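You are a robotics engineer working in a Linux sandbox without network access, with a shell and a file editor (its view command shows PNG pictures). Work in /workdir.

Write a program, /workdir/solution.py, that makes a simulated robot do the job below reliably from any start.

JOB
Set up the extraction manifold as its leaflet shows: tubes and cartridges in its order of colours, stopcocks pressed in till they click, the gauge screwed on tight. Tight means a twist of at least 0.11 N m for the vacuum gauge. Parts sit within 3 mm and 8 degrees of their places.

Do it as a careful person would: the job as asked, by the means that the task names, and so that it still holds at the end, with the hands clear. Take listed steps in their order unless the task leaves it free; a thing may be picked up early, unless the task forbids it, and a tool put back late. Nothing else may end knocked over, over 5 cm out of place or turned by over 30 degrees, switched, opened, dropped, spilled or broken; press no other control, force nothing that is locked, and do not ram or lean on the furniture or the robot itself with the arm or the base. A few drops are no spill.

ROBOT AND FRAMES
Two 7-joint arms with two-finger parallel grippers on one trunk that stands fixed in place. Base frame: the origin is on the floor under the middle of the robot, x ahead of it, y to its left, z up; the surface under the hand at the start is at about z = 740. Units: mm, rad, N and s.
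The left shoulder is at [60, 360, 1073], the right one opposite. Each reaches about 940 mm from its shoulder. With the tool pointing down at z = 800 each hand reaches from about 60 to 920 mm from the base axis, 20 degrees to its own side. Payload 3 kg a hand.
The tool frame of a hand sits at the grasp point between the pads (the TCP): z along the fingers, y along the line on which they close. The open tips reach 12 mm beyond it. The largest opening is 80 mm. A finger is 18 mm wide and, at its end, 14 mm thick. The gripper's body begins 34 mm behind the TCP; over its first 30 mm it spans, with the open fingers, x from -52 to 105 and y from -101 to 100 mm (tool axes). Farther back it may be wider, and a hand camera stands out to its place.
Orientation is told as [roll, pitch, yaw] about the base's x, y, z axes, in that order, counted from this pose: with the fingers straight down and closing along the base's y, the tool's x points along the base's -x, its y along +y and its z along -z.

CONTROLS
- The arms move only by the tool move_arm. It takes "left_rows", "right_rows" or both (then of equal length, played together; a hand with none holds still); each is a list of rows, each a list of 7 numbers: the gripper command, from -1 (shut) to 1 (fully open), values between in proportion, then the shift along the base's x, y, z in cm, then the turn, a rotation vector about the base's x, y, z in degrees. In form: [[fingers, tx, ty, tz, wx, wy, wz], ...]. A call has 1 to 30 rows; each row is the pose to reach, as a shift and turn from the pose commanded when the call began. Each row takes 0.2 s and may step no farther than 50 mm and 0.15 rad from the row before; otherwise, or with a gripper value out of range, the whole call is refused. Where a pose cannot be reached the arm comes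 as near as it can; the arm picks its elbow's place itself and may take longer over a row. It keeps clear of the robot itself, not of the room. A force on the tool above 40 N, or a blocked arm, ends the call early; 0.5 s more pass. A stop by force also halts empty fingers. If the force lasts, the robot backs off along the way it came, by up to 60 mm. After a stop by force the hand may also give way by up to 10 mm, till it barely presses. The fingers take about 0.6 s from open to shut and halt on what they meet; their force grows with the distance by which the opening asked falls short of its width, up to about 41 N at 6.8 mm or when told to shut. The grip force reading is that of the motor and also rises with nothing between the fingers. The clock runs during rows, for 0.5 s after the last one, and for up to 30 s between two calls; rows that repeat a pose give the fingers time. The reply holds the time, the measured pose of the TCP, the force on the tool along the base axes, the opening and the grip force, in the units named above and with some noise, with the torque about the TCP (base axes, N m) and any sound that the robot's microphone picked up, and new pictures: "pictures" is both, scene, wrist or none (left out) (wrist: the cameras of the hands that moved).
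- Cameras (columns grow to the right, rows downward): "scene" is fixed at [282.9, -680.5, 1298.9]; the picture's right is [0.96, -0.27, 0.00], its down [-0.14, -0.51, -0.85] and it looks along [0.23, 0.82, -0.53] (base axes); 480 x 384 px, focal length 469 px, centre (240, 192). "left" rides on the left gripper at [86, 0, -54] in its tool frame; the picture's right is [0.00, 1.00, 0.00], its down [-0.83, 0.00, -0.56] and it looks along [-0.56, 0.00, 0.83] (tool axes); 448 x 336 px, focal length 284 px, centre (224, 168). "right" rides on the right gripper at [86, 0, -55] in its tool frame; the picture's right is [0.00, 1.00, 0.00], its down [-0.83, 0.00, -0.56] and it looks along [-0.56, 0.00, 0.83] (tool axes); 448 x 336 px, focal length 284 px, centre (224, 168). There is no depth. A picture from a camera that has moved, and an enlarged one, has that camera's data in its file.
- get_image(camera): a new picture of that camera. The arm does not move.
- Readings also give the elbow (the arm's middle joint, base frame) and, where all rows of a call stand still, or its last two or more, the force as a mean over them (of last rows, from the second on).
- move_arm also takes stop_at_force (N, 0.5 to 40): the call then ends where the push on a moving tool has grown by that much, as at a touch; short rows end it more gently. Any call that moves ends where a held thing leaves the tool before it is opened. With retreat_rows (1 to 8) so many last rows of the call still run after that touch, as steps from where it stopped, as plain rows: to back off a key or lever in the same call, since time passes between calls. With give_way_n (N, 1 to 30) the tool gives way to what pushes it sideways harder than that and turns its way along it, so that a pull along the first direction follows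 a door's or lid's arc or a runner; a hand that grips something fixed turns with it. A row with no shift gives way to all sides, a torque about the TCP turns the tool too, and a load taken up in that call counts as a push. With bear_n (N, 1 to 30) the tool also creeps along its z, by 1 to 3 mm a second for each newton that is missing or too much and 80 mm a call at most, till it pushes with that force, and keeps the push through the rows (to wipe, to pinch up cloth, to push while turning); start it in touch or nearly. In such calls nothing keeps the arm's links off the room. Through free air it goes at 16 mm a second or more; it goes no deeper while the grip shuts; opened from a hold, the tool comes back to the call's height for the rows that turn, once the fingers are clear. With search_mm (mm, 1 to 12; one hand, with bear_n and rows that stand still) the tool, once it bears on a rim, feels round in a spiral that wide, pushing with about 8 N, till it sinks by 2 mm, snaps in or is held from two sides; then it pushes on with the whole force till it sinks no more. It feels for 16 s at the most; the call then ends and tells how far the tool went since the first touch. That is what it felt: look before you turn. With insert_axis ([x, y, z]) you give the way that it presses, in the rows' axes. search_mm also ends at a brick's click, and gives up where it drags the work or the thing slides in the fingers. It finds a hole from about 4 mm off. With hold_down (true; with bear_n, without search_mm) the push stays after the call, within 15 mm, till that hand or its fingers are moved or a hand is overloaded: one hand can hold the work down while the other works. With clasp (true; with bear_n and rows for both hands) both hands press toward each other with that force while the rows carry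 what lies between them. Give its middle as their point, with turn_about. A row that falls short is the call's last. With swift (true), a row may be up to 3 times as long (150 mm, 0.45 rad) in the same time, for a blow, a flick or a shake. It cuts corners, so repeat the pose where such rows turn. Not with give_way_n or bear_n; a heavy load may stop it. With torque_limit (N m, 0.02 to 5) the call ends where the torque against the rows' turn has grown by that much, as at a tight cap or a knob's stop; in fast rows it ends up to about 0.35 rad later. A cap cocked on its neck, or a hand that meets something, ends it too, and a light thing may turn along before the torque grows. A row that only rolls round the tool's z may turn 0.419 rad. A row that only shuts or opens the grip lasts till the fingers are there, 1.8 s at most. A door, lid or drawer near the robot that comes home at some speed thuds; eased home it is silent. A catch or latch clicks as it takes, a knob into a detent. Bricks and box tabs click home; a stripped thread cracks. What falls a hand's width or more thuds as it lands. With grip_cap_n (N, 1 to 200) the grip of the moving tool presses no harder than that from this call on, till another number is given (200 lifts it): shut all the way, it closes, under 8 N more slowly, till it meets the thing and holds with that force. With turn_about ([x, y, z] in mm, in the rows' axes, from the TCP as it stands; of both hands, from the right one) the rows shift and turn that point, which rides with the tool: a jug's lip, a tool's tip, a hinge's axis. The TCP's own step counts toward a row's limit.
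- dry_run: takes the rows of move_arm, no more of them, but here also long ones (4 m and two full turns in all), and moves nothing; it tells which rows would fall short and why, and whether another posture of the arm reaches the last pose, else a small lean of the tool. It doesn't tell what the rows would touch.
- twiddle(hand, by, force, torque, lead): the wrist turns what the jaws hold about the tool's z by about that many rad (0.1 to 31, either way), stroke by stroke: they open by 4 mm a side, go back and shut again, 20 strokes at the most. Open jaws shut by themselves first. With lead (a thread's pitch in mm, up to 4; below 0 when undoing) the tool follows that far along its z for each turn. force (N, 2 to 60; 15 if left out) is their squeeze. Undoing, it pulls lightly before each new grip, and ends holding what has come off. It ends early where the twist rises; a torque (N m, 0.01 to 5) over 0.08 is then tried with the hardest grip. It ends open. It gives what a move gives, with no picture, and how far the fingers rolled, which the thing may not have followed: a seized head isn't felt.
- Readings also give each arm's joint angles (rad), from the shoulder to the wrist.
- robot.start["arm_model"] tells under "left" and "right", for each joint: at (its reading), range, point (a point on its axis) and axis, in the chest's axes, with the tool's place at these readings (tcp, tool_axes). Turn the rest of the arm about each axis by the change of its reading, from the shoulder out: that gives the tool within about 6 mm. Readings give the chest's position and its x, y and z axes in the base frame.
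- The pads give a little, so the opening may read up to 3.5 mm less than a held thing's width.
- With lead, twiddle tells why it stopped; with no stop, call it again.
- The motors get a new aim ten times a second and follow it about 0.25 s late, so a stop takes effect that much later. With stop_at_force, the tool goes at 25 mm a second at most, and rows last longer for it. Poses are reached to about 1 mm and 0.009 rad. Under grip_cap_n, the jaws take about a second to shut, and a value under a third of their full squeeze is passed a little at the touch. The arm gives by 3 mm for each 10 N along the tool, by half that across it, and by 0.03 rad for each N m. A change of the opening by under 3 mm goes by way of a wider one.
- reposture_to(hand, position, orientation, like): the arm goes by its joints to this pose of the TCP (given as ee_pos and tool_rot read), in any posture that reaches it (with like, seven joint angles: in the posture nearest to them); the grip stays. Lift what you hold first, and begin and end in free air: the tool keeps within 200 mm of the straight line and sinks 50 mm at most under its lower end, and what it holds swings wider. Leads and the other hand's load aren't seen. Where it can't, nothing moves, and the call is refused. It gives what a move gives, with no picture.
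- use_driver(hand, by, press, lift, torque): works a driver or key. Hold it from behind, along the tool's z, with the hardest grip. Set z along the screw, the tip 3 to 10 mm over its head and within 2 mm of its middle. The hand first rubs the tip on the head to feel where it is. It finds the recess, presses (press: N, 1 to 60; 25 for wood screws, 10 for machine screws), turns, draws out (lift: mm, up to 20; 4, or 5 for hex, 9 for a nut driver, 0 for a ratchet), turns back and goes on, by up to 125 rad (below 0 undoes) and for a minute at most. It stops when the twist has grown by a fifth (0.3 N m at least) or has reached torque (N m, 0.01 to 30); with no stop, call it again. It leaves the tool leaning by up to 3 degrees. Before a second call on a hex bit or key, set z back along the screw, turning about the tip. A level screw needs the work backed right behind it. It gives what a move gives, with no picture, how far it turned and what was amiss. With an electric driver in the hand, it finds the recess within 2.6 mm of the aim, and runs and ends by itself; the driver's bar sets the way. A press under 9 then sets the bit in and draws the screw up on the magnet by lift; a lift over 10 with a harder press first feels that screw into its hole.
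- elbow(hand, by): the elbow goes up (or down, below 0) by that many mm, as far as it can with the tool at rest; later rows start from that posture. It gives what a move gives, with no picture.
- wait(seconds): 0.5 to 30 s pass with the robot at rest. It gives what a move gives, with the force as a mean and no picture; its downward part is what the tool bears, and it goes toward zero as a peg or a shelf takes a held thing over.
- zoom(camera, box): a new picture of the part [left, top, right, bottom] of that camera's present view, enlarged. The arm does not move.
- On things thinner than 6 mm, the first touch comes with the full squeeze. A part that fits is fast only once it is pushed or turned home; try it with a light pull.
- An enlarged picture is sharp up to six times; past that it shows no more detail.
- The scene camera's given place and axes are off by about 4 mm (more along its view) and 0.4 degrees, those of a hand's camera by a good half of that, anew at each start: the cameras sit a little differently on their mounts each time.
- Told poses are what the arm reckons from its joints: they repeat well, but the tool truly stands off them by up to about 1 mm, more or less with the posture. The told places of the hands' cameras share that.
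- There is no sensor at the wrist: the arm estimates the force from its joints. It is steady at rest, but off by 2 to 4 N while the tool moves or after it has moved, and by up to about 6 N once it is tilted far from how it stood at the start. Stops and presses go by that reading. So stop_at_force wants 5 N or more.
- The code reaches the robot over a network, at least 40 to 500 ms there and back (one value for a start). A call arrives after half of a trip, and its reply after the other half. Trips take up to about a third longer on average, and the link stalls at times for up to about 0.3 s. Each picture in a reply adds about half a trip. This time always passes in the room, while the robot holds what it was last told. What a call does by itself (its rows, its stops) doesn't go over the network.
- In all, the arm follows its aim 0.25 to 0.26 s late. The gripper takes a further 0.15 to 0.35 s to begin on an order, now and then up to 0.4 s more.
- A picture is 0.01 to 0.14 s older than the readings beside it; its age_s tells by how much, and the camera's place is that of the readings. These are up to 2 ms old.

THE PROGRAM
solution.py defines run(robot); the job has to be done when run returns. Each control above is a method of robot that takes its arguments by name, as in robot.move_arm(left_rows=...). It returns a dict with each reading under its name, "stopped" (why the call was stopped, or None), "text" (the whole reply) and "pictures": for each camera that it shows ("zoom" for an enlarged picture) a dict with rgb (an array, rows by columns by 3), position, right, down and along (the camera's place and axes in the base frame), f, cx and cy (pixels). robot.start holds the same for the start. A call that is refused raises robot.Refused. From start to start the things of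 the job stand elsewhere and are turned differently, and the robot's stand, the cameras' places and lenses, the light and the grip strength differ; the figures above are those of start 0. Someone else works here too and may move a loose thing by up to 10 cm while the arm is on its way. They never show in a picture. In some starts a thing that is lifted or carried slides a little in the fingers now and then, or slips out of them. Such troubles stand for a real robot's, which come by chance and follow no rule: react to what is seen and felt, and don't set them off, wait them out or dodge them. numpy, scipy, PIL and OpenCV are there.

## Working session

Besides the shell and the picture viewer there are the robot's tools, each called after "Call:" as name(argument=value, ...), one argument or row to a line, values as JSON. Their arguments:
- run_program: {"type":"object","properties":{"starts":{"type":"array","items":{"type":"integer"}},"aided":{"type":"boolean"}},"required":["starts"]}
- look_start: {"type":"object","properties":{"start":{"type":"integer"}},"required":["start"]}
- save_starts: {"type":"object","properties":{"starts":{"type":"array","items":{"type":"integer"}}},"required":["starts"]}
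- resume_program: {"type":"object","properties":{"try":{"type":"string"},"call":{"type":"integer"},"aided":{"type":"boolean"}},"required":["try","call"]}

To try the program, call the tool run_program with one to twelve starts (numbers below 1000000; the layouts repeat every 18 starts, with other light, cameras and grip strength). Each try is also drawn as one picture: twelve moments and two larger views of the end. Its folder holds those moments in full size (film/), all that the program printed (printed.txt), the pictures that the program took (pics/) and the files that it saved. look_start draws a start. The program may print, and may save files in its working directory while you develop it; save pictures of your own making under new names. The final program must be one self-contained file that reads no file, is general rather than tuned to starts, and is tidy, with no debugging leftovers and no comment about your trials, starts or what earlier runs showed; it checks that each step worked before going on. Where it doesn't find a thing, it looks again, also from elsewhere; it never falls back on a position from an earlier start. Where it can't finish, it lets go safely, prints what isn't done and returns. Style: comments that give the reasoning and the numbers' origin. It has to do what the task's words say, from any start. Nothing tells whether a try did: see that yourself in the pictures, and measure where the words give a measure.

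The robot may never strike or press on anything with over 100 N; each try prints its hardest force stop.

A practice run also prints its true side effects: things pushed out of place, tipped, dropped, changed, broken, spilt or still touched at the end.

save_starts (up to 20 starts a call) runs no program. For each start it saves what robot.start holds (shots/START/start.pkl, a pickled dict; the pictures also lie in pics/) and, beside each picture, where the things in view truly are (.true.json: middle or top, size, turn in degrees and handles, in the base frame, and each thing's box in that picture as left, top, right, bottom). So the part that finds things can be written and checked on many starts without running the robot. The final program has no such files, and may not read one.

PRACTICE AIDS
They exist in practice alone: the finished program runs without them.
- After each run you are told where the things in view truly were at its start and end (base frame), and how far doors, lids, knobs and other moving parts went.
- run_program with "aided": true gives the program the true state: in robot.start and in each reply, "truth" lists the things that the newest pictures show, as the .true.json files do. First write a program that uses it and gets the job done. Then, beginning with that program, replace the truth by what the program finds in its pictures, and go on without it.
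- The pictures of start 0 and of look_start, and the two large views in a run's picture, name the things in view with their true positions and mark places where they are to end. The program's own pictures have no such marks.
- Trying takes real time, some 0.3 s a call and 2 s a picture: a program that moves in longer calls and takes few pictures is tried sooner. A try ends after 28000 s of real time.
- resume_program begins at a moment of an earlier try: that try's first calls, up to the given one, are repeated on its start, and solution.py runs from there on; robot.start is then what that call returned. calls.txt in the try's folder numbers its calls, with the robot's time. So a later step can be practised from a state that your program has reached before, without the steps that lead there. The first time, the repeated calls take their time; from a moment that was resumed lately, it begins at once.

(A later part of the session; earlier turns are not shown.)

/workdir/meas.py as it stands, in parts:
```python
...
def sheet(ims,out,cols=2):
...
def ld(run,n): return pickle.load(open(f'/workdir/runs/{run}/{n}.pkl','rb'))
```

View /workdir/tmp/a.png

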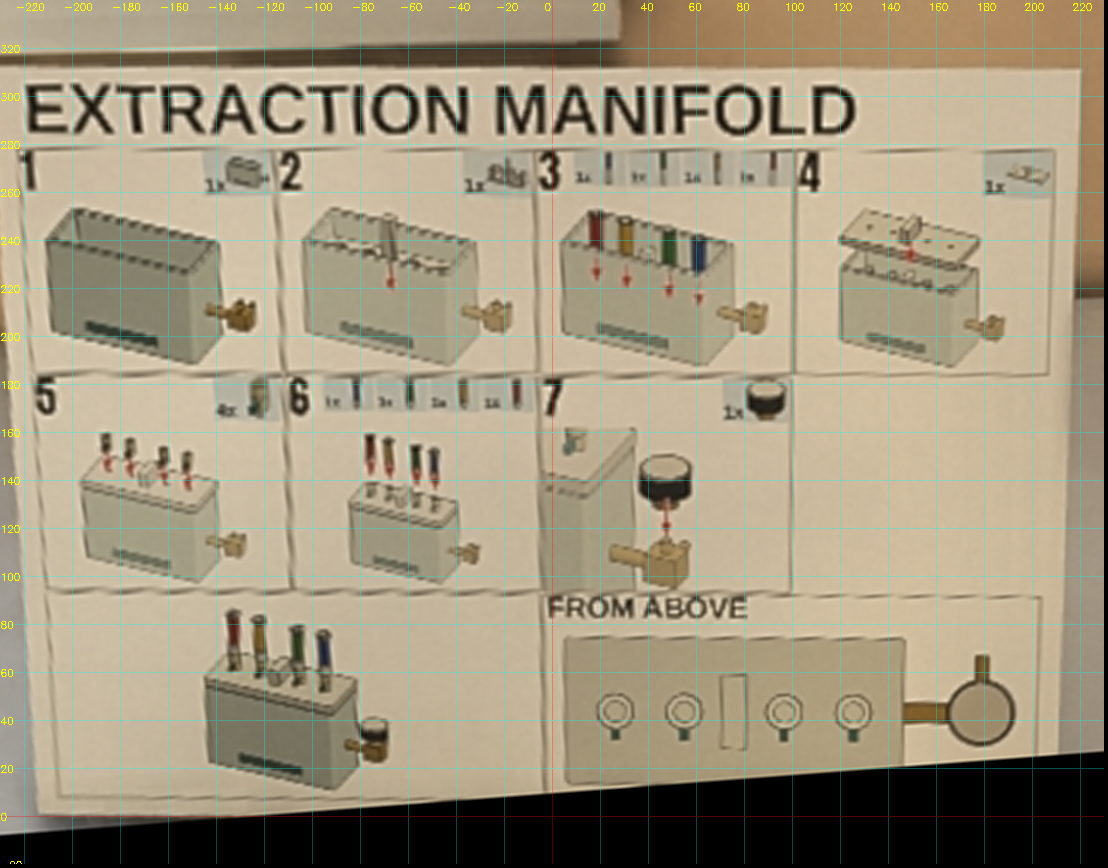

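```bash
mkdir -p /workdir/src; cd /workdir
cat > src/a_geometry.py <<'EOF'
import itertools

import cv2
import numpy as np
from scipy.spatial.transform import Rotation

# --------------------------------------------------------------------------------------------------
# Geometry. A pose is a 4 x 4 matrix; lengths are in mm, angles in degrees unless a name says rad.
# --------------------------------------------------------------------------------------------------

X, Y, Z = np.eye(3)
DOWN = np.diag([-1.0, 1.0, -1.0])       # the tool's axes when roll, pitch and yaw read zero


def unit(v):
    v = np.asarray(v, float)
    return v / np.maximum(np.linalg.norm(v, axis=-1, keepdims=True), 1e-12)


def about(axis, degrees):
    return Rotation.from_rotvec(unit(axis) * np.radians(degrees)).as_matrix()


def rotvec(R):
    return Rotation.from_matrix(R).as_rotvec()


def pose(p=(0, 0, 0), R=None):
    T = np.eye(4)
    T[:3, 3] = p
    if R is not None:
        T[:3, :3] = R
    return T


def inverse(T):
    return pose(-T[:3, :3].T @ T[:3, 3], T[:3, :3].T)


def carry(T, points):
    return np.asarray(points, float) @ T[:3, :3].T + T[:3, 3]


def shifted(T, shift):
    return pose(T[:3, 3] + shift, T[:3, :3])


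def axes(z, x):
    """Right-handed axes with this z, and with x as near to the given one as can be."""
    z = unit(z)
    y = unit(np.cross(z, x))
    return np.column_stack([np.cross(y, z), y, z])


def heading(v):
    return np.degrees(np.arctan2(v[1], v[0]))


def angle(a, b):
    return np.degrees(np.arccos(np.clip(unit(a) @ unit(b), -1, 1)))


def wrapped(degrees, period=360):
    return (degrees + period / 2) % period - period / 2


class Solid:
    """A box, or (if round) a cylinder along its own z."""

    def __init__(self, T, half, round_=False):
        self.T, self.half, self.round = T, np.asarray(half, float), round_

    def at(self, T):
        return Solid(T @ self.T, self.half, self.round)

    def distance(self, points):
        """Signed distance of the points from the surface."""
        q = np.abs((points - self.T[:3, 3]) @ self.T[:3, :3])
        if self.round:
            d = np.stack([np.hypot(q[..., 0], q[..., 1]) - self.half[0], q[..., 2] - self.half[2]], -1)
        else:
            d = q - self.half
        return np.sqrt((np.maximum(d, 0) ** 2).sum(-1)) + np.minimum(d.max(-1), 0)

    def hides(self, eye, points, shrink):
        """Which points lie behind this solid, shrunk a little so that it spares its own outline."""
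        half = np.maximum(self.half - shrink, 0.01)
        o = (eye - self.T[:3, 3]) @ self.T[:3, :3]
        d = (points - eye) @ self.T[:3, :3]
        d = np.where(np.abs(d) < 1e-9, 1e-9, d)
        a, b = (-half - o) / d, (half - o) / d
        enter, leave = np.minimum(a, b).max(1), np.maximum(a, b).min(1)
        if self.round:
            dd, od = (d[:, :2] ** 2).sum(1), d[:, :2] @ o[:2]
            root = np.sqrt(np.maximum(od ** 2 - dd * (o[:2] @ o[:2] - half[0] ** 2), 0))
            enter, leave = np.maximum(enter, (-od - root) / dd), np.minimum(leave, (-od + root) / dd)
        return (enter < leave) & (enter < 1) & (leave > 0)

    def skin(self, step):
        """Points on the surface, at most `step` apart."""
        ticks = [np.linspace(-h, h, int(np.ceil(2 * h / step)) + 1) for h in self.half]
        if self.round:
            r = self.half[0]
            t = np.linspace(0, 2 * np.pi, max(8, int(np.ceil(2 * np.pi * r / step))), endpoint=False)
            points = [(r * np.cos(a), r * np.sin(a), z) for a in t for z in ticks[2]]
            points += [(0, 0, -self.half[2]), (0, 0, self.half[2])]
        else:
            points = np.array(list(itertools.product(*ticks)))
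            points = points[(np.abs(points) > self.half - 1e-6).any(1)]
        return carry(self.T, points)


def box(x, y, z):
    """The box that spans these three ranges."""
    spans = np.array([x, y, z], float)
    return Solid(pose(spans.mean(1)), np.abs(spans[:, 1] - spans[:, 0]) / 2)


def rod(start, end, radius):
    start, end = np.asarray(start, float), np.asarray(end, float)
    way = unit(end - start)
    R = axes(way, X if abs(way[0]) < 0.9 else Y)
    return Solid(pose((start + end) / 2, R), (radius, radius, np.linalg.norm(end - start) / 2), True)


def clearance(points, solids, far=60.0):
    """The least distance from each set of points (sets by points by 3) to the solids, up to `far`."""
    middle = (points.max(1) + points.min(1)) / 2
    radius = np.linalg.norm(points - middle[:, None], axis=2).max(1)
    least = np.full(len(points), far)
    for solid in solids:
        near = solid.distance(middle) - radius < least
        if near.any():
            least[near] = np.minimum(least[near], solid.distance(points[near]).min(1))
    return least

EOF
cat > src/b_fitting.py <<'EOF'

# --------------------------------------------------------------------------------------------------
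# Pictures, and fitting a shape's outline to them
# --------------------------------------------------------------------------------------------------

# What changes across an edge, as weights on (brightness, red against green, yellow against blue)
# for the inner side against the outer one. ANY takes a change of whatever kind.
BRIGHT, DARK, ANY = (1, 0, 0), (-1, 0, 0), (0, 0, 0)


def sample(image, pixels):
    """The image at these (column, row) places; pixel centres lie at halves."""
    where = np.ascontiguousarray(pixels.reshape(-1, pixels.shape[-2], 2) - 0.5, np.float32)
    values = cv2.remap(image, where, None, cv2.INTER_LINEAR, borderMode=cv2.BORDER_REPLICATE)
    return values.reshape(pixels.shape[:-1] + image.shape[2:])


def tones(rgb):
    """Brightness and two colour differences of white-balanced pixels (white is 1).

    The differences are divided by the brightness, so that shade does not change them; the 0.15
    keeps the grain of dark pixels from counting as colour.
    """
    r, g, b = np.moveaxis(rgb, -1, 0)
    light = (r + g + b) / 3
    return np.stack([light, (r - g) / (light + 0.15), ((r + g) / 2 - b) / (light + 0.15)], -1)


class View:
    """A picture with its camera's pose (axes: right, down, along)."""

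    def __init__(self, picture, camera, white, screens=()):
        self.rgb, self.camera, self.screens = picture['rgb'], camera, list(screens)
        self.f, self.centre = picture['f'], np.array([picture['cx'], picture['cy']])
        self.size = np.array(self.rgb.shape[1::-1])
        self.balance(white)

    def balance(self, white):
        self.tones = tones(cv2.GaussianBlur(self.rgb.astype(np.float32), (0, 0), 0.8) / np.float32(white))

    @property
    def eye(self):
        return self.camera[:3, 3]

    def depth(self, points):
        return (points - self.eye) @ self.camera[:3, 2]

    def pixels(self, points):
        q = (np.asarray(points, float) - self.eye) @ self.camera[:3, :3]
        return self.centre + self.f * q[..., :2] / np.maximum(q[..., 2:], 1e-3)

    def shows(self, points, screens=(), margin=2):
        """Which points are in the picture, and hidden neither by the fingers nor by the screens."""
        points = np.asarray(points, float)
        flat = points.reshape(-1, 3)
        pixels = self.pixels(flat)
        seen = ((pixels > margin) & (pixels < self.size - margin)).all(1)
        for solid in self.screens + list(screens):
            if seen.any():
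                seen[seen] = ~solid.hides(self.eye, flat[seen], 0.0)
        return seen.reshape(points.shape[:-1])

    def at(self, points):
        return sample(self.tones, self.pixels(points))


class Shape:
    """A thing's solids, and those of its edges that show well in a picture."""

    def __init__(self):
        self.solids, self.marks, self.boxes, self.barrels = [], [], [], []

    def line(self, start, end, inward, change, face=(0, 0, 0), step=2.0):
        """A straight edge; if it lies on a face, that face's normal tells from where it is seen."""
        start, end = np.asarray(start, float), np.asarray(end, float)
        n = max(3, int(np.linalg.norm(end - start) / step))
        for t in (np.arange(n) + 0.5) / n:
            self.marks.append([start + t * (end - start), unit(end - start), inward, change, face])

    def circle(self, centre, radius, change, count=24):
        """A circle on a face that looks along z."""
        for t in np.arange(count) * 2 * np.pi / count:
            out = np.array([np.cos(t), np.sin(t), 0])
            self.marks.append([centre + radius * out, np.cross(Z, out), -out, change, Z])

    def band(self, z, radius, inward, change, count=32):
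        """The border of a band of colour round a barrel; `inward` is +1 if the band lies above it."""
        for t in np.arange(count) * 2 * np.pi / count:
            out = np.array([np.cos(t), np.sin(t), 0])
            self.marks.append([z * Z + radius * out, np.cross(Z, out), inward * Z, change, out])

    def block(self, solid, change, bevel=0.0, step=2.0):
        self.solids.append(solid)
        self.boxes.append((solid, change, bevel, step))

    def barrel(self, low, high, radius, change, ends=(True, True), step=1.5):
        """A cylinder along z; `ends` tells whether its low and its high rim belong to its outline."""
        self.solids.append(rod(low * Z, high * Z, radius))
        self.barrels.append((low, high, radius, change, ends, step))

    def outline(self, eye):
        """Points, tangents, inward directions and changes of the edges that are seen from the eye."""
        parts = []

        def add(points, tangents, inward, change):
            parts.append(np.stack(np.broadcast_arrays(points, tangents, inward, np.array(change, float)), 1))

        if self.marks:
            marks = np.array(self.marks, float)
            facing = (unit(eye - marks[:, 0]) * marks[:, 4]).sum(1)
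            parts.append(marks[(facing > 0.25) | ~marks[:, 4].any(1), :4])
        for solid, change, bevel, step in self.boxes:
            R, half, e = solid.T[:3, :3], solid.half, carry(inverse(solid.T), eye)
            for k, s, t in itertools.product(range(3), (-1, 1), (-1, 1)):
                i, j = (k + 1) % 3, (k + 2) % 3
                if (s * e[i] > half[i]) != (t * e[j] > half[j]):        # one face shows, one does not
                    along, corner = np.eye(3)[k], np.zeros(3)
                    corner[i], corner[j] = s * (half[i] - bevel), t * (half[j] - bevel)
                    out = unit(np.cross(along, e - corner))
                    out *= np.sign(out @ corner)
                    reach = half[k] - bevel - 0.5
                    ticks = np.linspace(-reach, reach, max(3, int(2 * reach / step)))[:, None]
                    add(carry(solid.T, corner + bevel * out + ticks * along), R @ along, -R @ out, change)
        for low, high, radius, change, ends, step in self.barrels:
            off = np.hypot(eye[0], eye[1])
            if off > 1.2 * radius:
                ticks = np.linspace(low + 0.7, high - 0.7, max(3, int((high - low) / step)))[:, None]
                for side in (-1, 1):
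                    t = np.arctan2(eye[1], eye[0]) + side * np.arccos(radius / off)
                    out = np.array([np.cos(t), np.sin(t), 0])
                    add(radius * out + ticks * Z, Z, -out, change)
            t = np.linspace(0, 2 * np.pi, max(12, int(2 * np.pi * radius / step * 1.3)), endpoint=False)
            out = np.column_stack([np.cos(t), np.sin(t), 0 * t])
            for z, sign, used in ((low, -1, ends[0]), (high, 1, ends[1])):
                rim = radius * out + z * Z
                sight = unit(eye - rim)
                wall = (sight * out).sum(1)
                keep = ((wall > 0) != (sign * sight[:, 2] > 0)) & (np.abs(wall) > 0.12) & used
                add(rim[keep], np.cross(Z, out[keep]), -out[keep] - sign * Z, change)
        edges = np.concatenate(parts)
        for solid in self.solids:
            edges = edges[~solid.hides(eye, edges[:, 0], 0.35)]
        return edges


class Trace:
    """The steps in a picture that lie across a shape's edges, within `reach` mm of each edge point."""

    def __init__(self, shape, T, view, reach, screens=()):
        edges = shape.outline(carry(inverse(T), view.eye))
        edges = edges[view.shows(carry(T, edges[:, 0]), screens, 4)]
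        self.view, self.local = view, edges[:, 0]
        if not len(edges):
            return
        points, R = carry(T, self.local), T[:3, :3]
        self.start, self.scale = view.pixels(points), view.depth(points) / view.f       # mm a pixel
        along = unit(view.pixels(points + 0.1 * edges[:, 1] @ R.T) - self.start)
        self.normal = along[:, ::-1] * (1, -1)
        inward = view.pixels(points + 0.1 * edges[:, 2] @ R.T) - self.start
        self.normal *= -np.sign((self.normal * inward).sum(1, keepdims=True) + 1e-12)
        half = int(np.clip(reach / np.median(self.scale), 3, 70)) + 2
        steps = np.arange(-half, half + 1.0)
        ray = self.start[:, None] + steps[:, None] * self.normal[:, None]
        profile = sum(sample(view.tones, ray + k * along[:, None]) for k in (-2, -1, 0, 1, 2)) / 5
        fall = (profile[:, :-2] - profile[:, 2:]) * (1.0, 0.8, 0.8)
        change = edges[:, 3]
        strength = np.where(change.any(1)[:, None], np.einsum('nkc,nc->nk', fall, change),
                            np.linalg.norm(fall, axis=2))
        before, here, after = strength[:, :-2], strength[:, 1:-1], strength[:, 2:]
        bend = np.minimum(before - 2 * here + after, -1e-6)
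        self.offset = (steps[2:-2] + np.clip((before - after) / (2 * bend), -0.5, 0.5)) * self.scale[:, None]
        # A step of a twentieth of white counts half: grain stays well below it.
        self.weight = np.where((here >= before) & (here > after) & (here > 0),
                               here ** 2 / (here ** 2 + 0.05 ** 2), 0)

    def moved(self, points):
        """How far these places of the edge points lie from where they were traced, across the edge."""
        return ((self.view.pixels(points) - self.start) * self.normal).sum(-1) * self.scale

    def pull(self, moved, width):
        """For each point, how far off the likeliest step is, and how much it counts."""
        gap = self.offset - moved[:, None]
        width = np.maximum(width, 0.7 * self.scale)[:, None]
        w = self.weight * np.exp(-0.5 * (gap / width) ** 2)
        total = w.sum(1)
        return (w * gap).sum(1) / (total + 1e-9), total / (total + 0.3), w.max(1)


def nudged(T, step, pivot):
    """The pose shifted by step[:3] and turned about the pivot by the rotation vector step[3:] (deg)."""
    R = Rotation.from_rotvec(np.radians(step[3:])).as_matrix()
    return pose(pivot + R @ (T[:3, 3] - pivot) + step[:3], R @ T[:3, :3])


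def fit(shape, guess, views, reach, spread, basis=np.eye(3), screens=(), pivot=(0, 0, 0), rounds=3):
    """The pose near the guess at which the shape's edges lie on steps in the pictures.

    `spread` tells how far the guess may be off along and about the columns of `basis`, turning about
    the shape's point `pivot`. Each edge point is drawn to the steps near it, and "near" shrinks from
    `reach` to a fifth of a mm. Returns the pose and the share of edge points that found a step.
    """
    frame_ = np.kron(np.eye(2), basis) * np.asarray(spread, float)
    pivot = carry(guess, pivot)
    T, state, share = guess, np.zeros(6), 0.0
    for round_ in range(rounds):
        near = max(reach / 2.5 ** round_, 0.6)
        traces = [t for t in (Trace(shape, T, v, near, screens) for v in views) if len(t.local)]
        if sum(len(t.local) for t in traces) < 8:
            return T, 0.0
        for width in np.geomspace(near / 2, max(near / 8, 0.2), 7):
            probes = [nudged(guess, frame_ @ (state + 1e-3 * e), pivot) for e in np.eye(6)]
            normal, drive, found = np.eye(6), -state, []
            for trace in traces:
                moved = trace.moved(carry(T, trace.local))
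                slope = np.array([trace.moved(carry(P, trace.local)) - moved for P in probes]).T / 1e-3
                gap, weight, best = trace.pull(moved, width)
                # Neighbouring points share their errors, so each counts as if it were 0.5 mm off.
                weight = weight / (0.5 ** 2 + trace.scale ** 2)
                normal, drive = normal + (slope.T * weight) @ slope, drive + slope.T @ (weight * gap)
                found.append(best)
            state = state + np.linalg.solve(normal, drive)
            T = nudged(guess, frame_ @ state, pivot)
        share = float(np.concatenate(found).mean())
    return T, share

EOF
cat > dev.py <<'EOF'
"""Development helpers: load src modules into one namespace."""
import glob, pickle, sys, json, time
for f in sorted(glob.glob('/workdir/src/*.py')): exec(compile(open(f).read(),f,'exec'))
from meas import sheet, ld
np.set_printoptions(suppress=True,precision=2,linewidth=170)
NOM=pose((86,0,-54.5),np.array([[0,1,0],[-.8268,0,-.5625],[-.5625,0,.8268]]).T)
NOM[:3,:3]=Rotation.from_matrix(NOM[:3,:3]).as_matrix()
def told(s,h): return pose(s[h+'_ee_pos'],Rotation.from_euler('xyz',s[h+'_tool_rot']).as_matrix()@DOWN)
def which(c,s): return min(['left','right'],key=lambda h:np.linalg.norm(np.array(s[h+'_ee_pos'])-c['position']))
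def draw(view,items,scale=1,screens=()):
    im=cv2.resize(view.rgb,None,fx=scale,fy=scale,interpolation=cv2.INTER_CUBIC)
    for sh,T in items:
        e=sh.outline(carry(inverse(T),view.eye)); P=carry(T,e[:,0]); P=P[view.shows(P,screens)]
        for u in view.pixels(P)*scale-.5: cv2.circle(im,tuple(int(x*16) for x in u),14,(255,0,255),-1,cv2.LINE_AA,4)
    return im
def show(T): return f"{T[:3,3].round(2)} r{np.degrees(rotvec(T[:3,:3])).round(2)}"
EOF
cat > tmp/f1.py <<'EOF'
import sys; sys.path.insert(0,'/workdir')
from dev import *
def pads(gap,yb=9.9,x=8.75,zt=12.2,zr=-5.9,rho=3.5,yr=7.3):
    s=Shape()
    for k in (-1,1):
        y=lambda d:k*(gap/2+d)
        s.line((x,y(yb),-5),(x,y(yb),7),-k*Y,DARK,step=.6)
        m=unit([66,0,80])
        s.line(np.array([x-rho,y(2.5),zt-rho])+rho*m,np.array([x-rho,y(9),zt-rho])+rho*m,-Z,DARK,step=.5)
        s.line((-x,y(2),zr),(-x,y(6.5),zr),Z,DARK,step=.5)
        s.line((-7.5,y(yr),zr),(7.5,y(yr),zr),-k*Y,DARK,step=1)
    return s
ims=[]
for h,ba in (('right',[-.68,1.38,2.85,.14,-.29,.26]),('left',[-1.36,-.45,1.12,.11,.14,.18])):
    M=nudged(NOM,np.array(ba),NOM[:3,3])
    for n in ['fa','fb','f1','f2']:
        c,s=ld('007_start1',f'{h}_{n}')
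        v=View(c,M,(200,190,180)); sh=pads(s[h+'_finger_gap'])
        t=Trace(sh,pose(),v,1.5); gap,w,b=t.pull(np.zeros(len(t.local)),.6)
        L=t.local
        grp={'side':(abs(L[:,0]-8.75)<.01),'tip':L[:,2]>9,'rear':abs(L[:,0]+8.75)<.01,'slope':(abs(L[:,0])<7.6)&(L[:,2]<-5.5)}
        print(h,n,s[h+'_finger_gap'],{k+'-+'[int(sg>0)]:round(float(np.median(gap[m&(L[:,1]*sg>0)])),2) for k,m in grp.items() for sg in(-1,1) if (m&(L[:,1]*sg>0)).any()})
        if n!='fb': ims.append(draw(v,[(sh,pose())]))
sheet(ims,'tmp/a.png',3)
EOF
python3 tmp/f1.py
```

```text
right fa 80.2 {'side-': -0.15, 'tip-': -0.97, 'rear-': 0.28, 'slope-': 1.22}
right fb 80.2 {'side+': -0.14, 'tip+': -1.03, 'rear+': 0.37, 'slope+': -0.05}
right f1 39.9 {'side-': -0.24, 'side+': -0.13, 'tip-': -0.97, 'tip+': -1.01, 'rear-': 0.3, 'rear+': 0.36, 'slope-': 1.13, 'slope+': 1.17}
right f2 0.0 {'side-': 0.11, 'side+': 0.1, 'tip-': -1.03, 'tip+': -0.95, 'rear-': 0.37, 'rear+': 0.37, 'slope-': -0.23, 'slope+': -0.22}
left fa 80.2 {'side-': -0.54, 'tip-': -0.45, 'rear-': -0.06, 'slope-': 0.68}
left fb 80.2 {'side+': -0.28, 'tip+': -0.88, 'rear+': -1.07, 'slope+': 1.13}
left f1 39.9 {'side-': -0.57, 'side+': -0.16, 'tip-': -0.72, 'tip+': -0.92, 'rear-': -0.01, 'rear+': -0.7, 'slope-': 0.67, 'slope+': 1.23}
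left f2 0.0 {'side-': 0.01, 'side+': -1.16, 'tip-': -0.04, 'tip+': -0.49, 'rear-': 0.01, 'rear+': -0.01, 'slope-': -0.63, 'slope+': -0.03}
```

View /workdir/tmp/a.png

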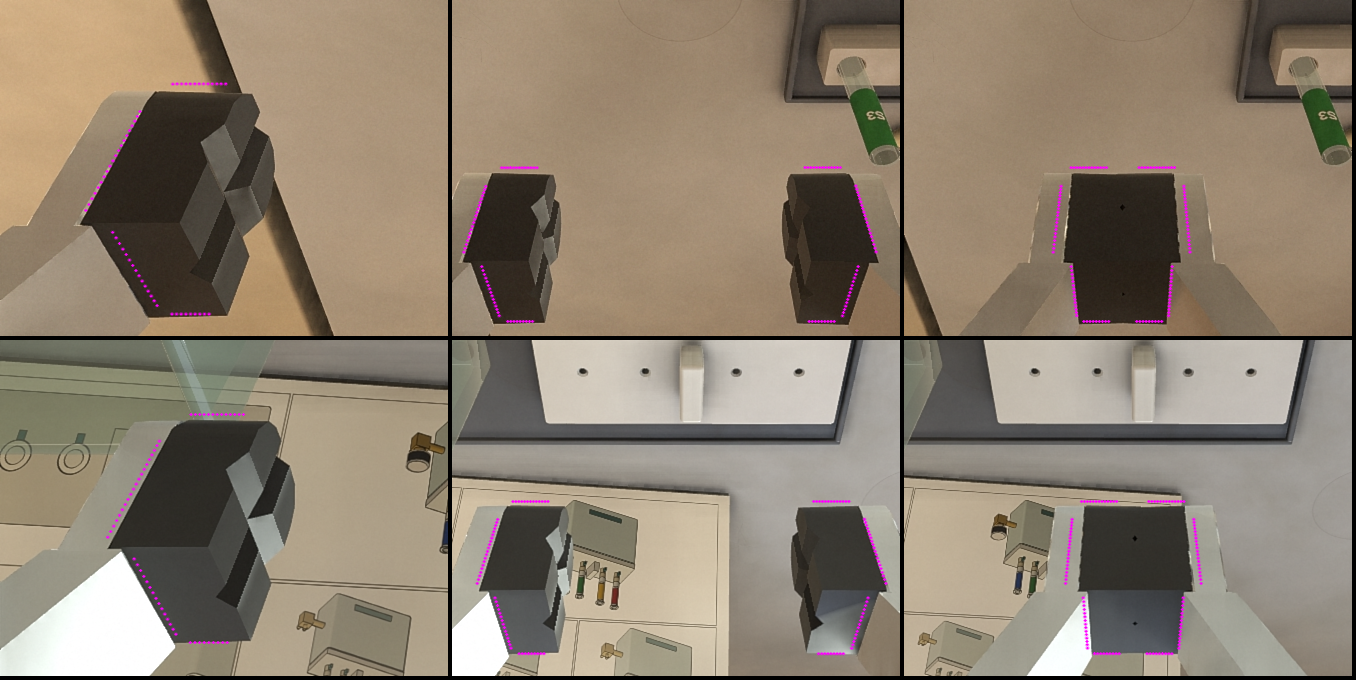

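```bash
cd /workdir; cat > tmp/f2.py <<'EOF'
import sys; sys.path.insert(0,'/workdir')
from dev import *
def pads(gap,yb=9.7,x=8.75,zt=12.2,zr=-5.6,rho=4.0,yr=8.4):
    s=Shape()
    for k in (-1,1):
        y=lambda d:k*(gap/2+d)
        s.line((x,y(yb),-5),(x,y(yb),7),-k*Y,DARK,step=.6)
        m=unit([66,0,80])
        s.line(np.array([x-rho,y(2.5),zt-rho])+rho*m,np.array([x-rho,y(9),zt-rho])+rho*m,-Z,DARK,step=.5)
        s.line((-x,y(2),zr),(-x,y(7.5),zr),Z,DARK,step=.5)
        s.line((-7.5,y(yr),zr),(7.5,y(yr),zr),-k*Y,DARK,step=1)
    return s
def cal(vs,gap):
    sh=pads(gap)
    T,q=fit(sh,pose(),vs,7,(3,3,3,.25,.25,.25),pivot=NOM[:3,3],rounds=4)
    M=inverse(T)@NOM
    out={}
    for v in vs:
        t=Trace(sh,T,v,1.5); g,w,b=t.pull(np.zeros(len(t.local)),.4); L=t.local
        grp={'side':(abs(L[:,0]-8.75)<.01),'tip':L[:,2]>9,'rear':abs(L[:,0]+8.75)<.01,'slope':(abs(L[:,0])<7.6)&(L[:,2]<-5.5)}
        out.update({k+'-+'[int(sg>0)]:round(float(np.median(g[m&(L[:,1]*sg>0)])),2) for k,m in grp.items() for sg in(-1,1) if (m&(L[:,1]*sg>0)).any()})
    return np.r_[M[:3,3]-NOM[:3,3],np.degrees(rotvec(M[:3,:3]@NOM[:3,:3].T))],q,out
for h,ba in (('right',[-.68,1.38,2.85,.14,-.29,.26]),('left',[-1.36,-.45,1.12,.11,.14,.18])):
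    print(h,ba)
    for ns in (['fa','fb'],['f1']):
        D=[ld('007_start1',f'{h}_{n}') for n in ns]
        print(*cal([View(c,NOM,(200,190,180)) for c,s in D],D[0][1][h+'_finger_gap']))
A=[];O=[]
for i in range(18):
    s=pickle.load(open(f'shots/{i}/start.pkl','rb'))
    for h in ['right','left']:
        c=s['pictures'][h]
        x,q,o=cal([View(c,NOM,np.percentile(c['rgb'],95)*np.ones(3))],s[h+'_finger_gap'])
        A.append(np.r_[x,q]);O.append(o)
A=np.array(A); print(A[:8]); print('mean',A.mean(0),'sd',A.std(0),'minq',A[:,6].min())
print({k:np.median([o[k] for o in O if k in o]) for k in O[0]})
EOF
python3 tmp/f2.py
```

```text
right [-0.68, 1.38, 2.85, 0.14, -0.29, 0.26]
[-0.93  0.76  3.3   0.05 -0.03 -0.02] 0.8518690093307031 {'side-': 0.01, 'tip-': -0.19, 'rear-': -0.24, 'slope-': 0.05, 'side+': 0.01, 'tip+': -0.09, 'rear+': -0.11, 'slope+': 0.04}
[-0.78  0.79  3.17  0.01 -0.02 -0.01] 0.8601752033667461 {'side-': 0.02, 'side+': 0.06, 'tip-': -0.18, 'tip+': -0.11, 'rear-': -0.19, 'rear+': -0.12, 'slope-': 0.05, 'slope+': 0.01}
left [-1.36, -0.45, 1.12, 0.11, 0.14, 0.18]
[-0.76 -0.97  1.59  0.14 -0.   -0.03] 0.8415641454820684 {'side-': 0.02, 'tip-': -0.09, 'rear-': -0.14, 'slope-': -0.0, 'side+': 0.03, 'tip+': -0.11, 'rear+': -0.73, 'slope+': -0.01}
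[-0.64 -1.03  1.51  0.13 -0.   -0.04] 0.8028690643544238 {'side-': 0.07, 'side+': 0.01, 'tip-': -0.11, 'tip+': -0.1, 'rear-': -0.14, 'rear+': -0.9, 'slope-': -0.04, 'slope+': -0.0}
[[-3.24  0.58  1.73  0.11 -0.04 -0.07  0.79]
 [-1.08 -0.4  -2.7   0.01 -0.02  0.04  0.81]
 [-0.88  0.79  3.28  0.07 -0.02 -0.03  0.83]
 [-0.76 -1.03  1.59  0.12  0.01 -0.01  0.76]
 [-2.43 -1.89  3.15  0.1  -0.02 -0.01  0.77]
 [-1.58  2.16  2.7  -0.05  0.01  0.02  0.78]
 [ 2.86  0.89 -3.41  0.05 -0.06 -0.04  0.78]
 [-0.25  1.99  2.06  0.05 -0.02 -0.05  0.81]]
mean [-0.46  0.4   0.42  0.04 -0.02 -0.02  0.79] sd [1.64 1.53 2.57 0.1  0.03 0.06 0.06] minq 0.6343181585228432
{'side-': np.float64(0.05), 'side+': np.float64(0.045), 'tip-': np.float64(-0.23), 'tip+': np.float64(-0.19), 'rear-': np.float64(-0.24), 'rear+': np.float64(-0.17), 'slope-': np.float64(-0.01), 'slope+': np.float64(0.01)}
```

```bash
cd /workdir; cat >> dev.py <<'EOF'
def _pads(gap,yb=9.72,x=8.75,zt=12.0,zr=-5.4,rho=4.0,yr=8.4):
    s=Shape()
    for k in (-1,1):
        y=lambda d:k*(gap/2+d)
        s.line((x,y(yb),-5),(x,y(yb),7),-k*Y,DARK,step=.6)
        m=unit([66,0,80])
        s.line(np.array([x-rho,y(2.5),zt-rho])+rho*m,np.array([x-rho,y(9),zt-rho])+rho*m,-Z,DARK,step=.5)
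        s.line((-x,y(2),zr),(-x,y(7.5),zr),Z,DARK,step=.5)
        s.line((-7.5,y(yr),zr),(7.5,y(yr),zr),-k*Y,DARK,step=1)
    return s
def mounts(i):
    s=pickle.load(open(f'/workdir/shots/{i}/start.pkl','rb')); M={}
    for h in ['right','left']:
        c=s['pictures'][h]
        T,q=fit(_pads(s[h+'_finger_gap']),pose(),[View(c,NOM,np.percentile(c['rgb'],95)*np.ones(3))],7,(3,3,3,.25,.25,.25),pivot=NOM[:3,3],rounds=4)
        M[h]=inverse(T)@NOM
    return M
def vw(run,n,M,white=(210,210,210)):
    c,s=ld(run,n); h=which(c,s); return View(c,told(s,h)@M[h],white)
EOF
cat > tmp/f3.py <<'EOF'
import sys; sys.path.insert(0,'/workdir')
from dev import *
M=mounts(6); r='006_start6'; V=lambda s:[vw(r,n,M) for n in s.split()]
def dims(make,P,T,views,spread=(3,3,1,0,0,2),reach=3,steps=(1,.5,.25,.1),basis=np.eye(3)):
    P=dict(P)
    def score(P,w):
        sh=make(**P); return sum(t.pull(np.zeros(len(t.local)),w)[2].mean() for t in (Trace(sh,T,v,3*w) for v in views) if len(t.local))
    for st in steps:
        for it in range(2):
            T,q=fit(make(**P),T,views,reach if st==steps[0] else 1,spread,basis,rounds=2)
            for k in P:
                c=[P[k]+st*j for j in(-2,-1,0,1,2)]
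                P[k]=c[int(np.argmax([score({**P,k:x},max(st,.2)) for x in c]))]
    print(make.__name__,{k:round(v,2) for k,v in P.items()},show(T),round(q,2))
    return [draw(v,[(make(**P),T)]) for v in views]
def lid(w,l,z0,z1,hw,hl,z2,a,b,r):
    s=Shape(); s.block(box((-w,w),(-l,l),(z0,z1)),BRIGHT,1,4); s.block(box((-hl,hl),(-hw,hw),(z1-2,z2)),ANY,2)
    for y in(-b,-a,a,b): s.circle(np.array([0,y,z1]),r,DARK,12)
    return s
def carrier(bw,bl,z0,w,l,z1,z2,p,z3,a,b,r):
    s=Shape(); s.block(box((-bw,bw),(-bl,bl),(0,z0)),BRIGHT,.8,4); s.block(box((-w,w),(-l,l),(z1,z2)),BRIGHT,.8,4); s.block(box((-p,p),(-p,p),(z2-2,z3)),ANY,1.5)
    for y in(-b,-a,a,b): s.circle(np.array([0,y,z2]),r,DARK,24)
    return s
def racks(w1,l1,z1,r1,x2,w2,l2,z2,r2,x3,w3,l3,z3,r3):
    s=Shape()
    for x,w,l,z,r in((60,w1,l1,z1,r1),(x2,w2,l2,z2,r2),(x3,w3,l3,z3,r3)):
        s.block(box((x-w,x+w),(-l,l),(-2,z)),BRIGHT,1,4)
        for y in(-63,-21,21,63): s.circle(np.array([x,y,z]),r,DARK,20)
    return s
YEL=(0,0,1)
def valve(w,l,z0,z1,r,z2):
    s=Shape(); s.block(box((-w,w),(-l,l),(z0,z1)),YEL,1.5,1.5); s.barrel(z1-1,z2,r,ANY,(False,True),.7); return s
def gauge(r,z0,z1,rd):
    s=Shape(); s.barrel(z0,z1,r,DARK); s.circle(np.array([0,0,z1]),rd,BRIGHT,48); return s
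def cock(r,l,rt,lt,h0,h1,hr,hw):
    s=Shape(); s.barrel(0,l,r,ANY,step=1); s.barrel(-lt,0,rt,ANY,(True,False),.7); s.block(box((6,hr),(-hw,hw),(h0,h1)),ANY,.5,1); return s
def cart(r,l,rf,tf,a,b):
    s=Shape(); s.barrel(0,l,r,ANY,(True,False)); s.barrel(l-tf,l,rf,ANY)
    s.band(a,r,1,(0,-1,0)); s.band(b,r,-1,(0,-1,0)); return s
ims=[]
ims+=dims(lid,dict(w=44,l=98,z0=5,z1=15,hw=7,hl=22,z2=43,a=29,b=69,r=3.3),pose((635,338,746)),V('lid_top lid_end lid_far end_all'),(3,3,0,0,0,2))[:2]
ims+=dims(carrier,dict(bw=34,bl=88,z0=4,w=20,l=85,z1=58,z2=63,p=7,z3=112,a=29,b=69,r=9),pose((510,338,746)),V('car_top car_side car_end end_all'),(3,3,0,0,0,2))[:2]
ims+=dims(racks,dict(w1=16,l1=79,z1=28,r1=9,x2=-35,w2=16,l2=80,z2=30,r2=9,x3=-125,w3=10,l3=73,z3=11,r3=3.3),pose((600,-153,746)),V('racks_top racks_end racks_side racks_all'),(3,3,0,0,0,2))[:2]
ims+=dims(valve,dict(w=12,l=14,z0=48,z1=72,r=4.7,z2=84),pose((600,-34,746)),V('valve_top valve_side valve_end'),(3,3,0,0,0,1))
ims+=dims(gauge,dict(r=20,z0=12,z1=32,rd=17.5),pose((440,260,746)),V('gau_top gau_side'),(3,3,1,0,0,0))[1:]
a=about(Z,9); T=pose(np.array([606,-102,753])+a@[5.5,8.5,0],axes(-a@Y,-a@X+[0,0,-.25]))
ims+=dims(cock,dict(r=7,l=25.5,rt=2.1,lt=8.5,h0=3.5,h1=10,hr=17,hw=2.5),T,V('sc_top racks_end'),(3,3,0,0,3,5))[:1]
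a=about(Z,-143); T=pose(np.array([477,204,754])+a@[0,29,0],axes(-a@Y+[0,0,.04],Z))
ims+=dims(cart,dict(r=7.75,l=67.5,rf=10.5,tf=2,a=19,b=61),T,V('cart_top gau_top gau_side'),(3,3,0.3,1,1,3))[:1]
sheet(ims,'tmp/a.png',3)
EOF
time python3 tmp/f3.py
```

```text
lid {'w': 44.05, 'l': 97.5, 'z0': 4.8, 'z1': 18.8, 'hw': 7.75, 'hl': 21.9, 'z2': 45.0, 'a': 29.9, 'b': 69.7, 'r': 2.3} [634.58 339.2  746.  ] r[0.   0.   0.03] 0.57
carrier {'bw': 33.75, 'bl': 87.75, 'z0': 3.4, 'w': 19.85, 'l': 86.4, 'z1': 54.65, 'z2': 61.4, 'p': 6.9, 'z3': 111.6, 'a': 28.65, 'b': 67.5, 'r': 8.5} [509.5  338.43 746.  ] r[ 0.    0.   -0.01] 0.49
racks {'w1': 15.65, 'l1': 78.6, 'z1': 25.85, 'r1': 9.25, 'x2': -35.2, 'w2': 15.65, 'l2': 78.85, 'z2': 29.75, 'r2': 8.5, 'x3': -125.6, 'w3': 9.5, 'l3': 72.6, 'z3': 11.0, 'r3': 2.55} [ 598.92 -152.98  746.  ] r[ 0.    0.   -0.11] 0.64
valve {'w': 10.9, 'l': 14.0, 'z0': 47.9, 'z1': 71.35, 'r': 3.6, 'z2': 80.8} [599.21 -33.54 746.  ] r[0.   0.   0.01] 0.49
gauge {'r': 18.9, 'z0': 11.1, 'z1': 32.0, 'rd': 17.6} [439.41 259.91 745.75] r[0. 0. 0.] 0.58
cock {'r': 7.0, 'l': 24.9, 'rt': 2.2, 'lt': 8.85, 'h0': 3.1, 'h1': 9.9, 'hr': 16.75, 'hw': 2.25} [608.65 -93.81 753.  ] r[   5.65  116.58 -114.43] 0.8
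cart {'r': 7.9, 'l': 67.5, 'rf': 10.6, 'tf': 1.9, 'a': 19.5, 'b': 61.25} [493.84 179.98 753.56] r[-41.25 -81.44 -42.3 ] 0.65
real	0m20.980s
user	0m21.082s
sys	0m0.060s
```

View /workdir/tmp/a.png

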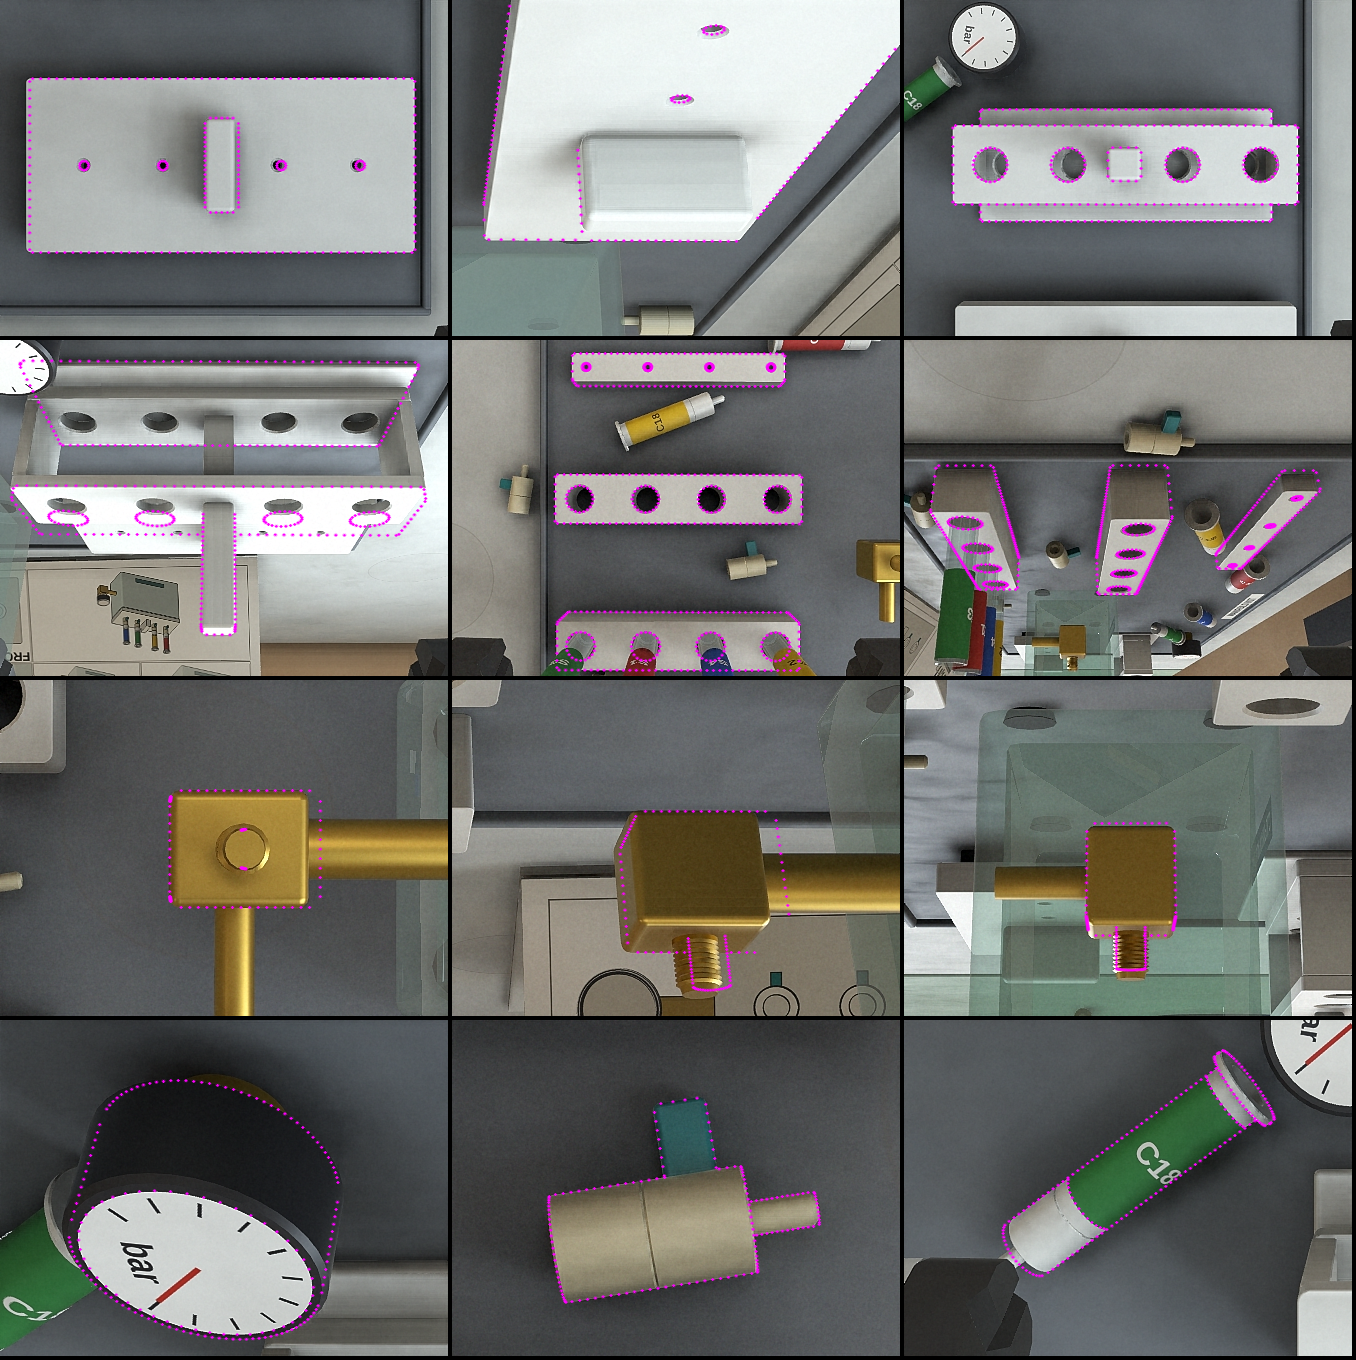

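```bash
cd /workdir; python3 - <<'EOF'
s=open('tmp/f3.py').read()
s=s[:s.index('ims=[]')]
s+='''
def tank(w,l,z0,z1,fx,fy,fr,fz):
    s=Shape(); s.block(box((-w,w),(-l,l),(z0,z1)),(0.3,-1,0),4,4); s.solids=[]
    for x in(-fx,fx):
        for y in(-fy,fy): s.circle(np.array([x,y,fz]),fr,DARK,16)
    return s
def tube(r,a,b):
    s=Shape(); s.barrel(a,b,r,(0,-1,0)); return s
def tray(w,l,z):
    s=Shape(); s.block(box((-w,w),(-l,l),(-6,z)),DARK,1,6); return s
ims=[]
ims+=dims(lid,dict(w=44,l=98,z0=5,z1=17,hw=7,hl=22,z2=43,a=29,b=69,r=3.2),pose((634.5,339,746)),V('lid_top lid_end lid_far end_all'),(3,3,0,0,0,2),steps=(.5,.25,.1))[:2]
ims+=dims(carrier,dict(bw=34,bl=88,z0=4,w=20,l=88,z1=51,z2=56,p=7,z3=112,a=29,b=69,r=9),pose((510,338,746)),V('car_top car_side car_end end_all'),(3,3,0,0,0,2),steps=(.5,.25,.1))[1:3]
ims+=dims(valve,dict(w=11,l=13,z0=48,z1=71,r=4.7,z2=82),pose((599.5,-35,746)),V('valve_top valve_side valve_end'),(3,3,0,0,0,1),steps=(.5,.25,.1))[:2]
ims+=dims(tank,dict(w=44,l=98,z0=3,z1=133,fx=30,fy=80,fr=8,fz=2),pose((600,108,746)),V('tank_top tank_all tank_side tank_side_all valve_end end_all'),(3,3,0,0,0,1))[1:5]
ims+=dims(tube,dict(r=8,a=52,b=95),pose((659,-216,746)),V('racks_side racks_end racks_all rend_all'),(3,3,0,0,0,0))[:1]
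ims+=dims(tray,dict(w=160,l=350,z=3),pose((555,100,746)),V('end_all racks_all rend_all racks_top racks_end'),(1,1,0,0,0,.1))[:1]
sheet(ims,'tmp/a.png',3)
'''
open('tmp/f4.py','w').write(s)
EOF
python3 tmp/f4.py
```

```text
lid {'w': 44.3, 'l': 98.6, 'z0': 4.9, 'z1': 18.3, 'hw': 8.85, 'hl': 20.75, 'z2': 44.4, 'a': 29.6, 'b': 69.45, 'r': 2.85} [634.72 338.26 746.  ] r[0.   0.   0.11] 0.58
carrier {'bw': 33.85, 'bl': 87.65, 'z0': 3.4, 'w': 20.0, 'l': 88.15, 'z1': 49.5, 'z2': 55.75, 'p': 6.9, 'z3': 111.6, 'a': 29.35, 'b': 69.0, 'r': 8.9} [509.39 338.36 746.  ] r[ 0.    0.   -0.03] 0.64
valve {'w': 10.85, 'l': 11.8, 'z0': 47.85, 'z1': 71.4, 'r': 4.1, 'z2': 80.75} [599.28 -35.77 746.  ] r[ 0.    0.   -0.19] 0.57
tank {'w': 43.75, 'l': 97.9, 'z0': 2.15, 'z1': 132.0, 'fx': 30.1, 'fy': 80.15, 'fr': 7.75, 'fz': 2.5} [599.86 108.46 746.  ] r[ 0.    0.   -0.03] 0.38
tube {'r': 7.9, 'a': 54.3, 'b': 95.9} [ 658.83 -216.58  746.  ] r[0. 0. 0.] 0.71
tray {'w': 160.65, 'l': 350.65, 'z': 3.2} [553.17 100.3  746.  ] r[ 0.  0. -0.] 0.51
```

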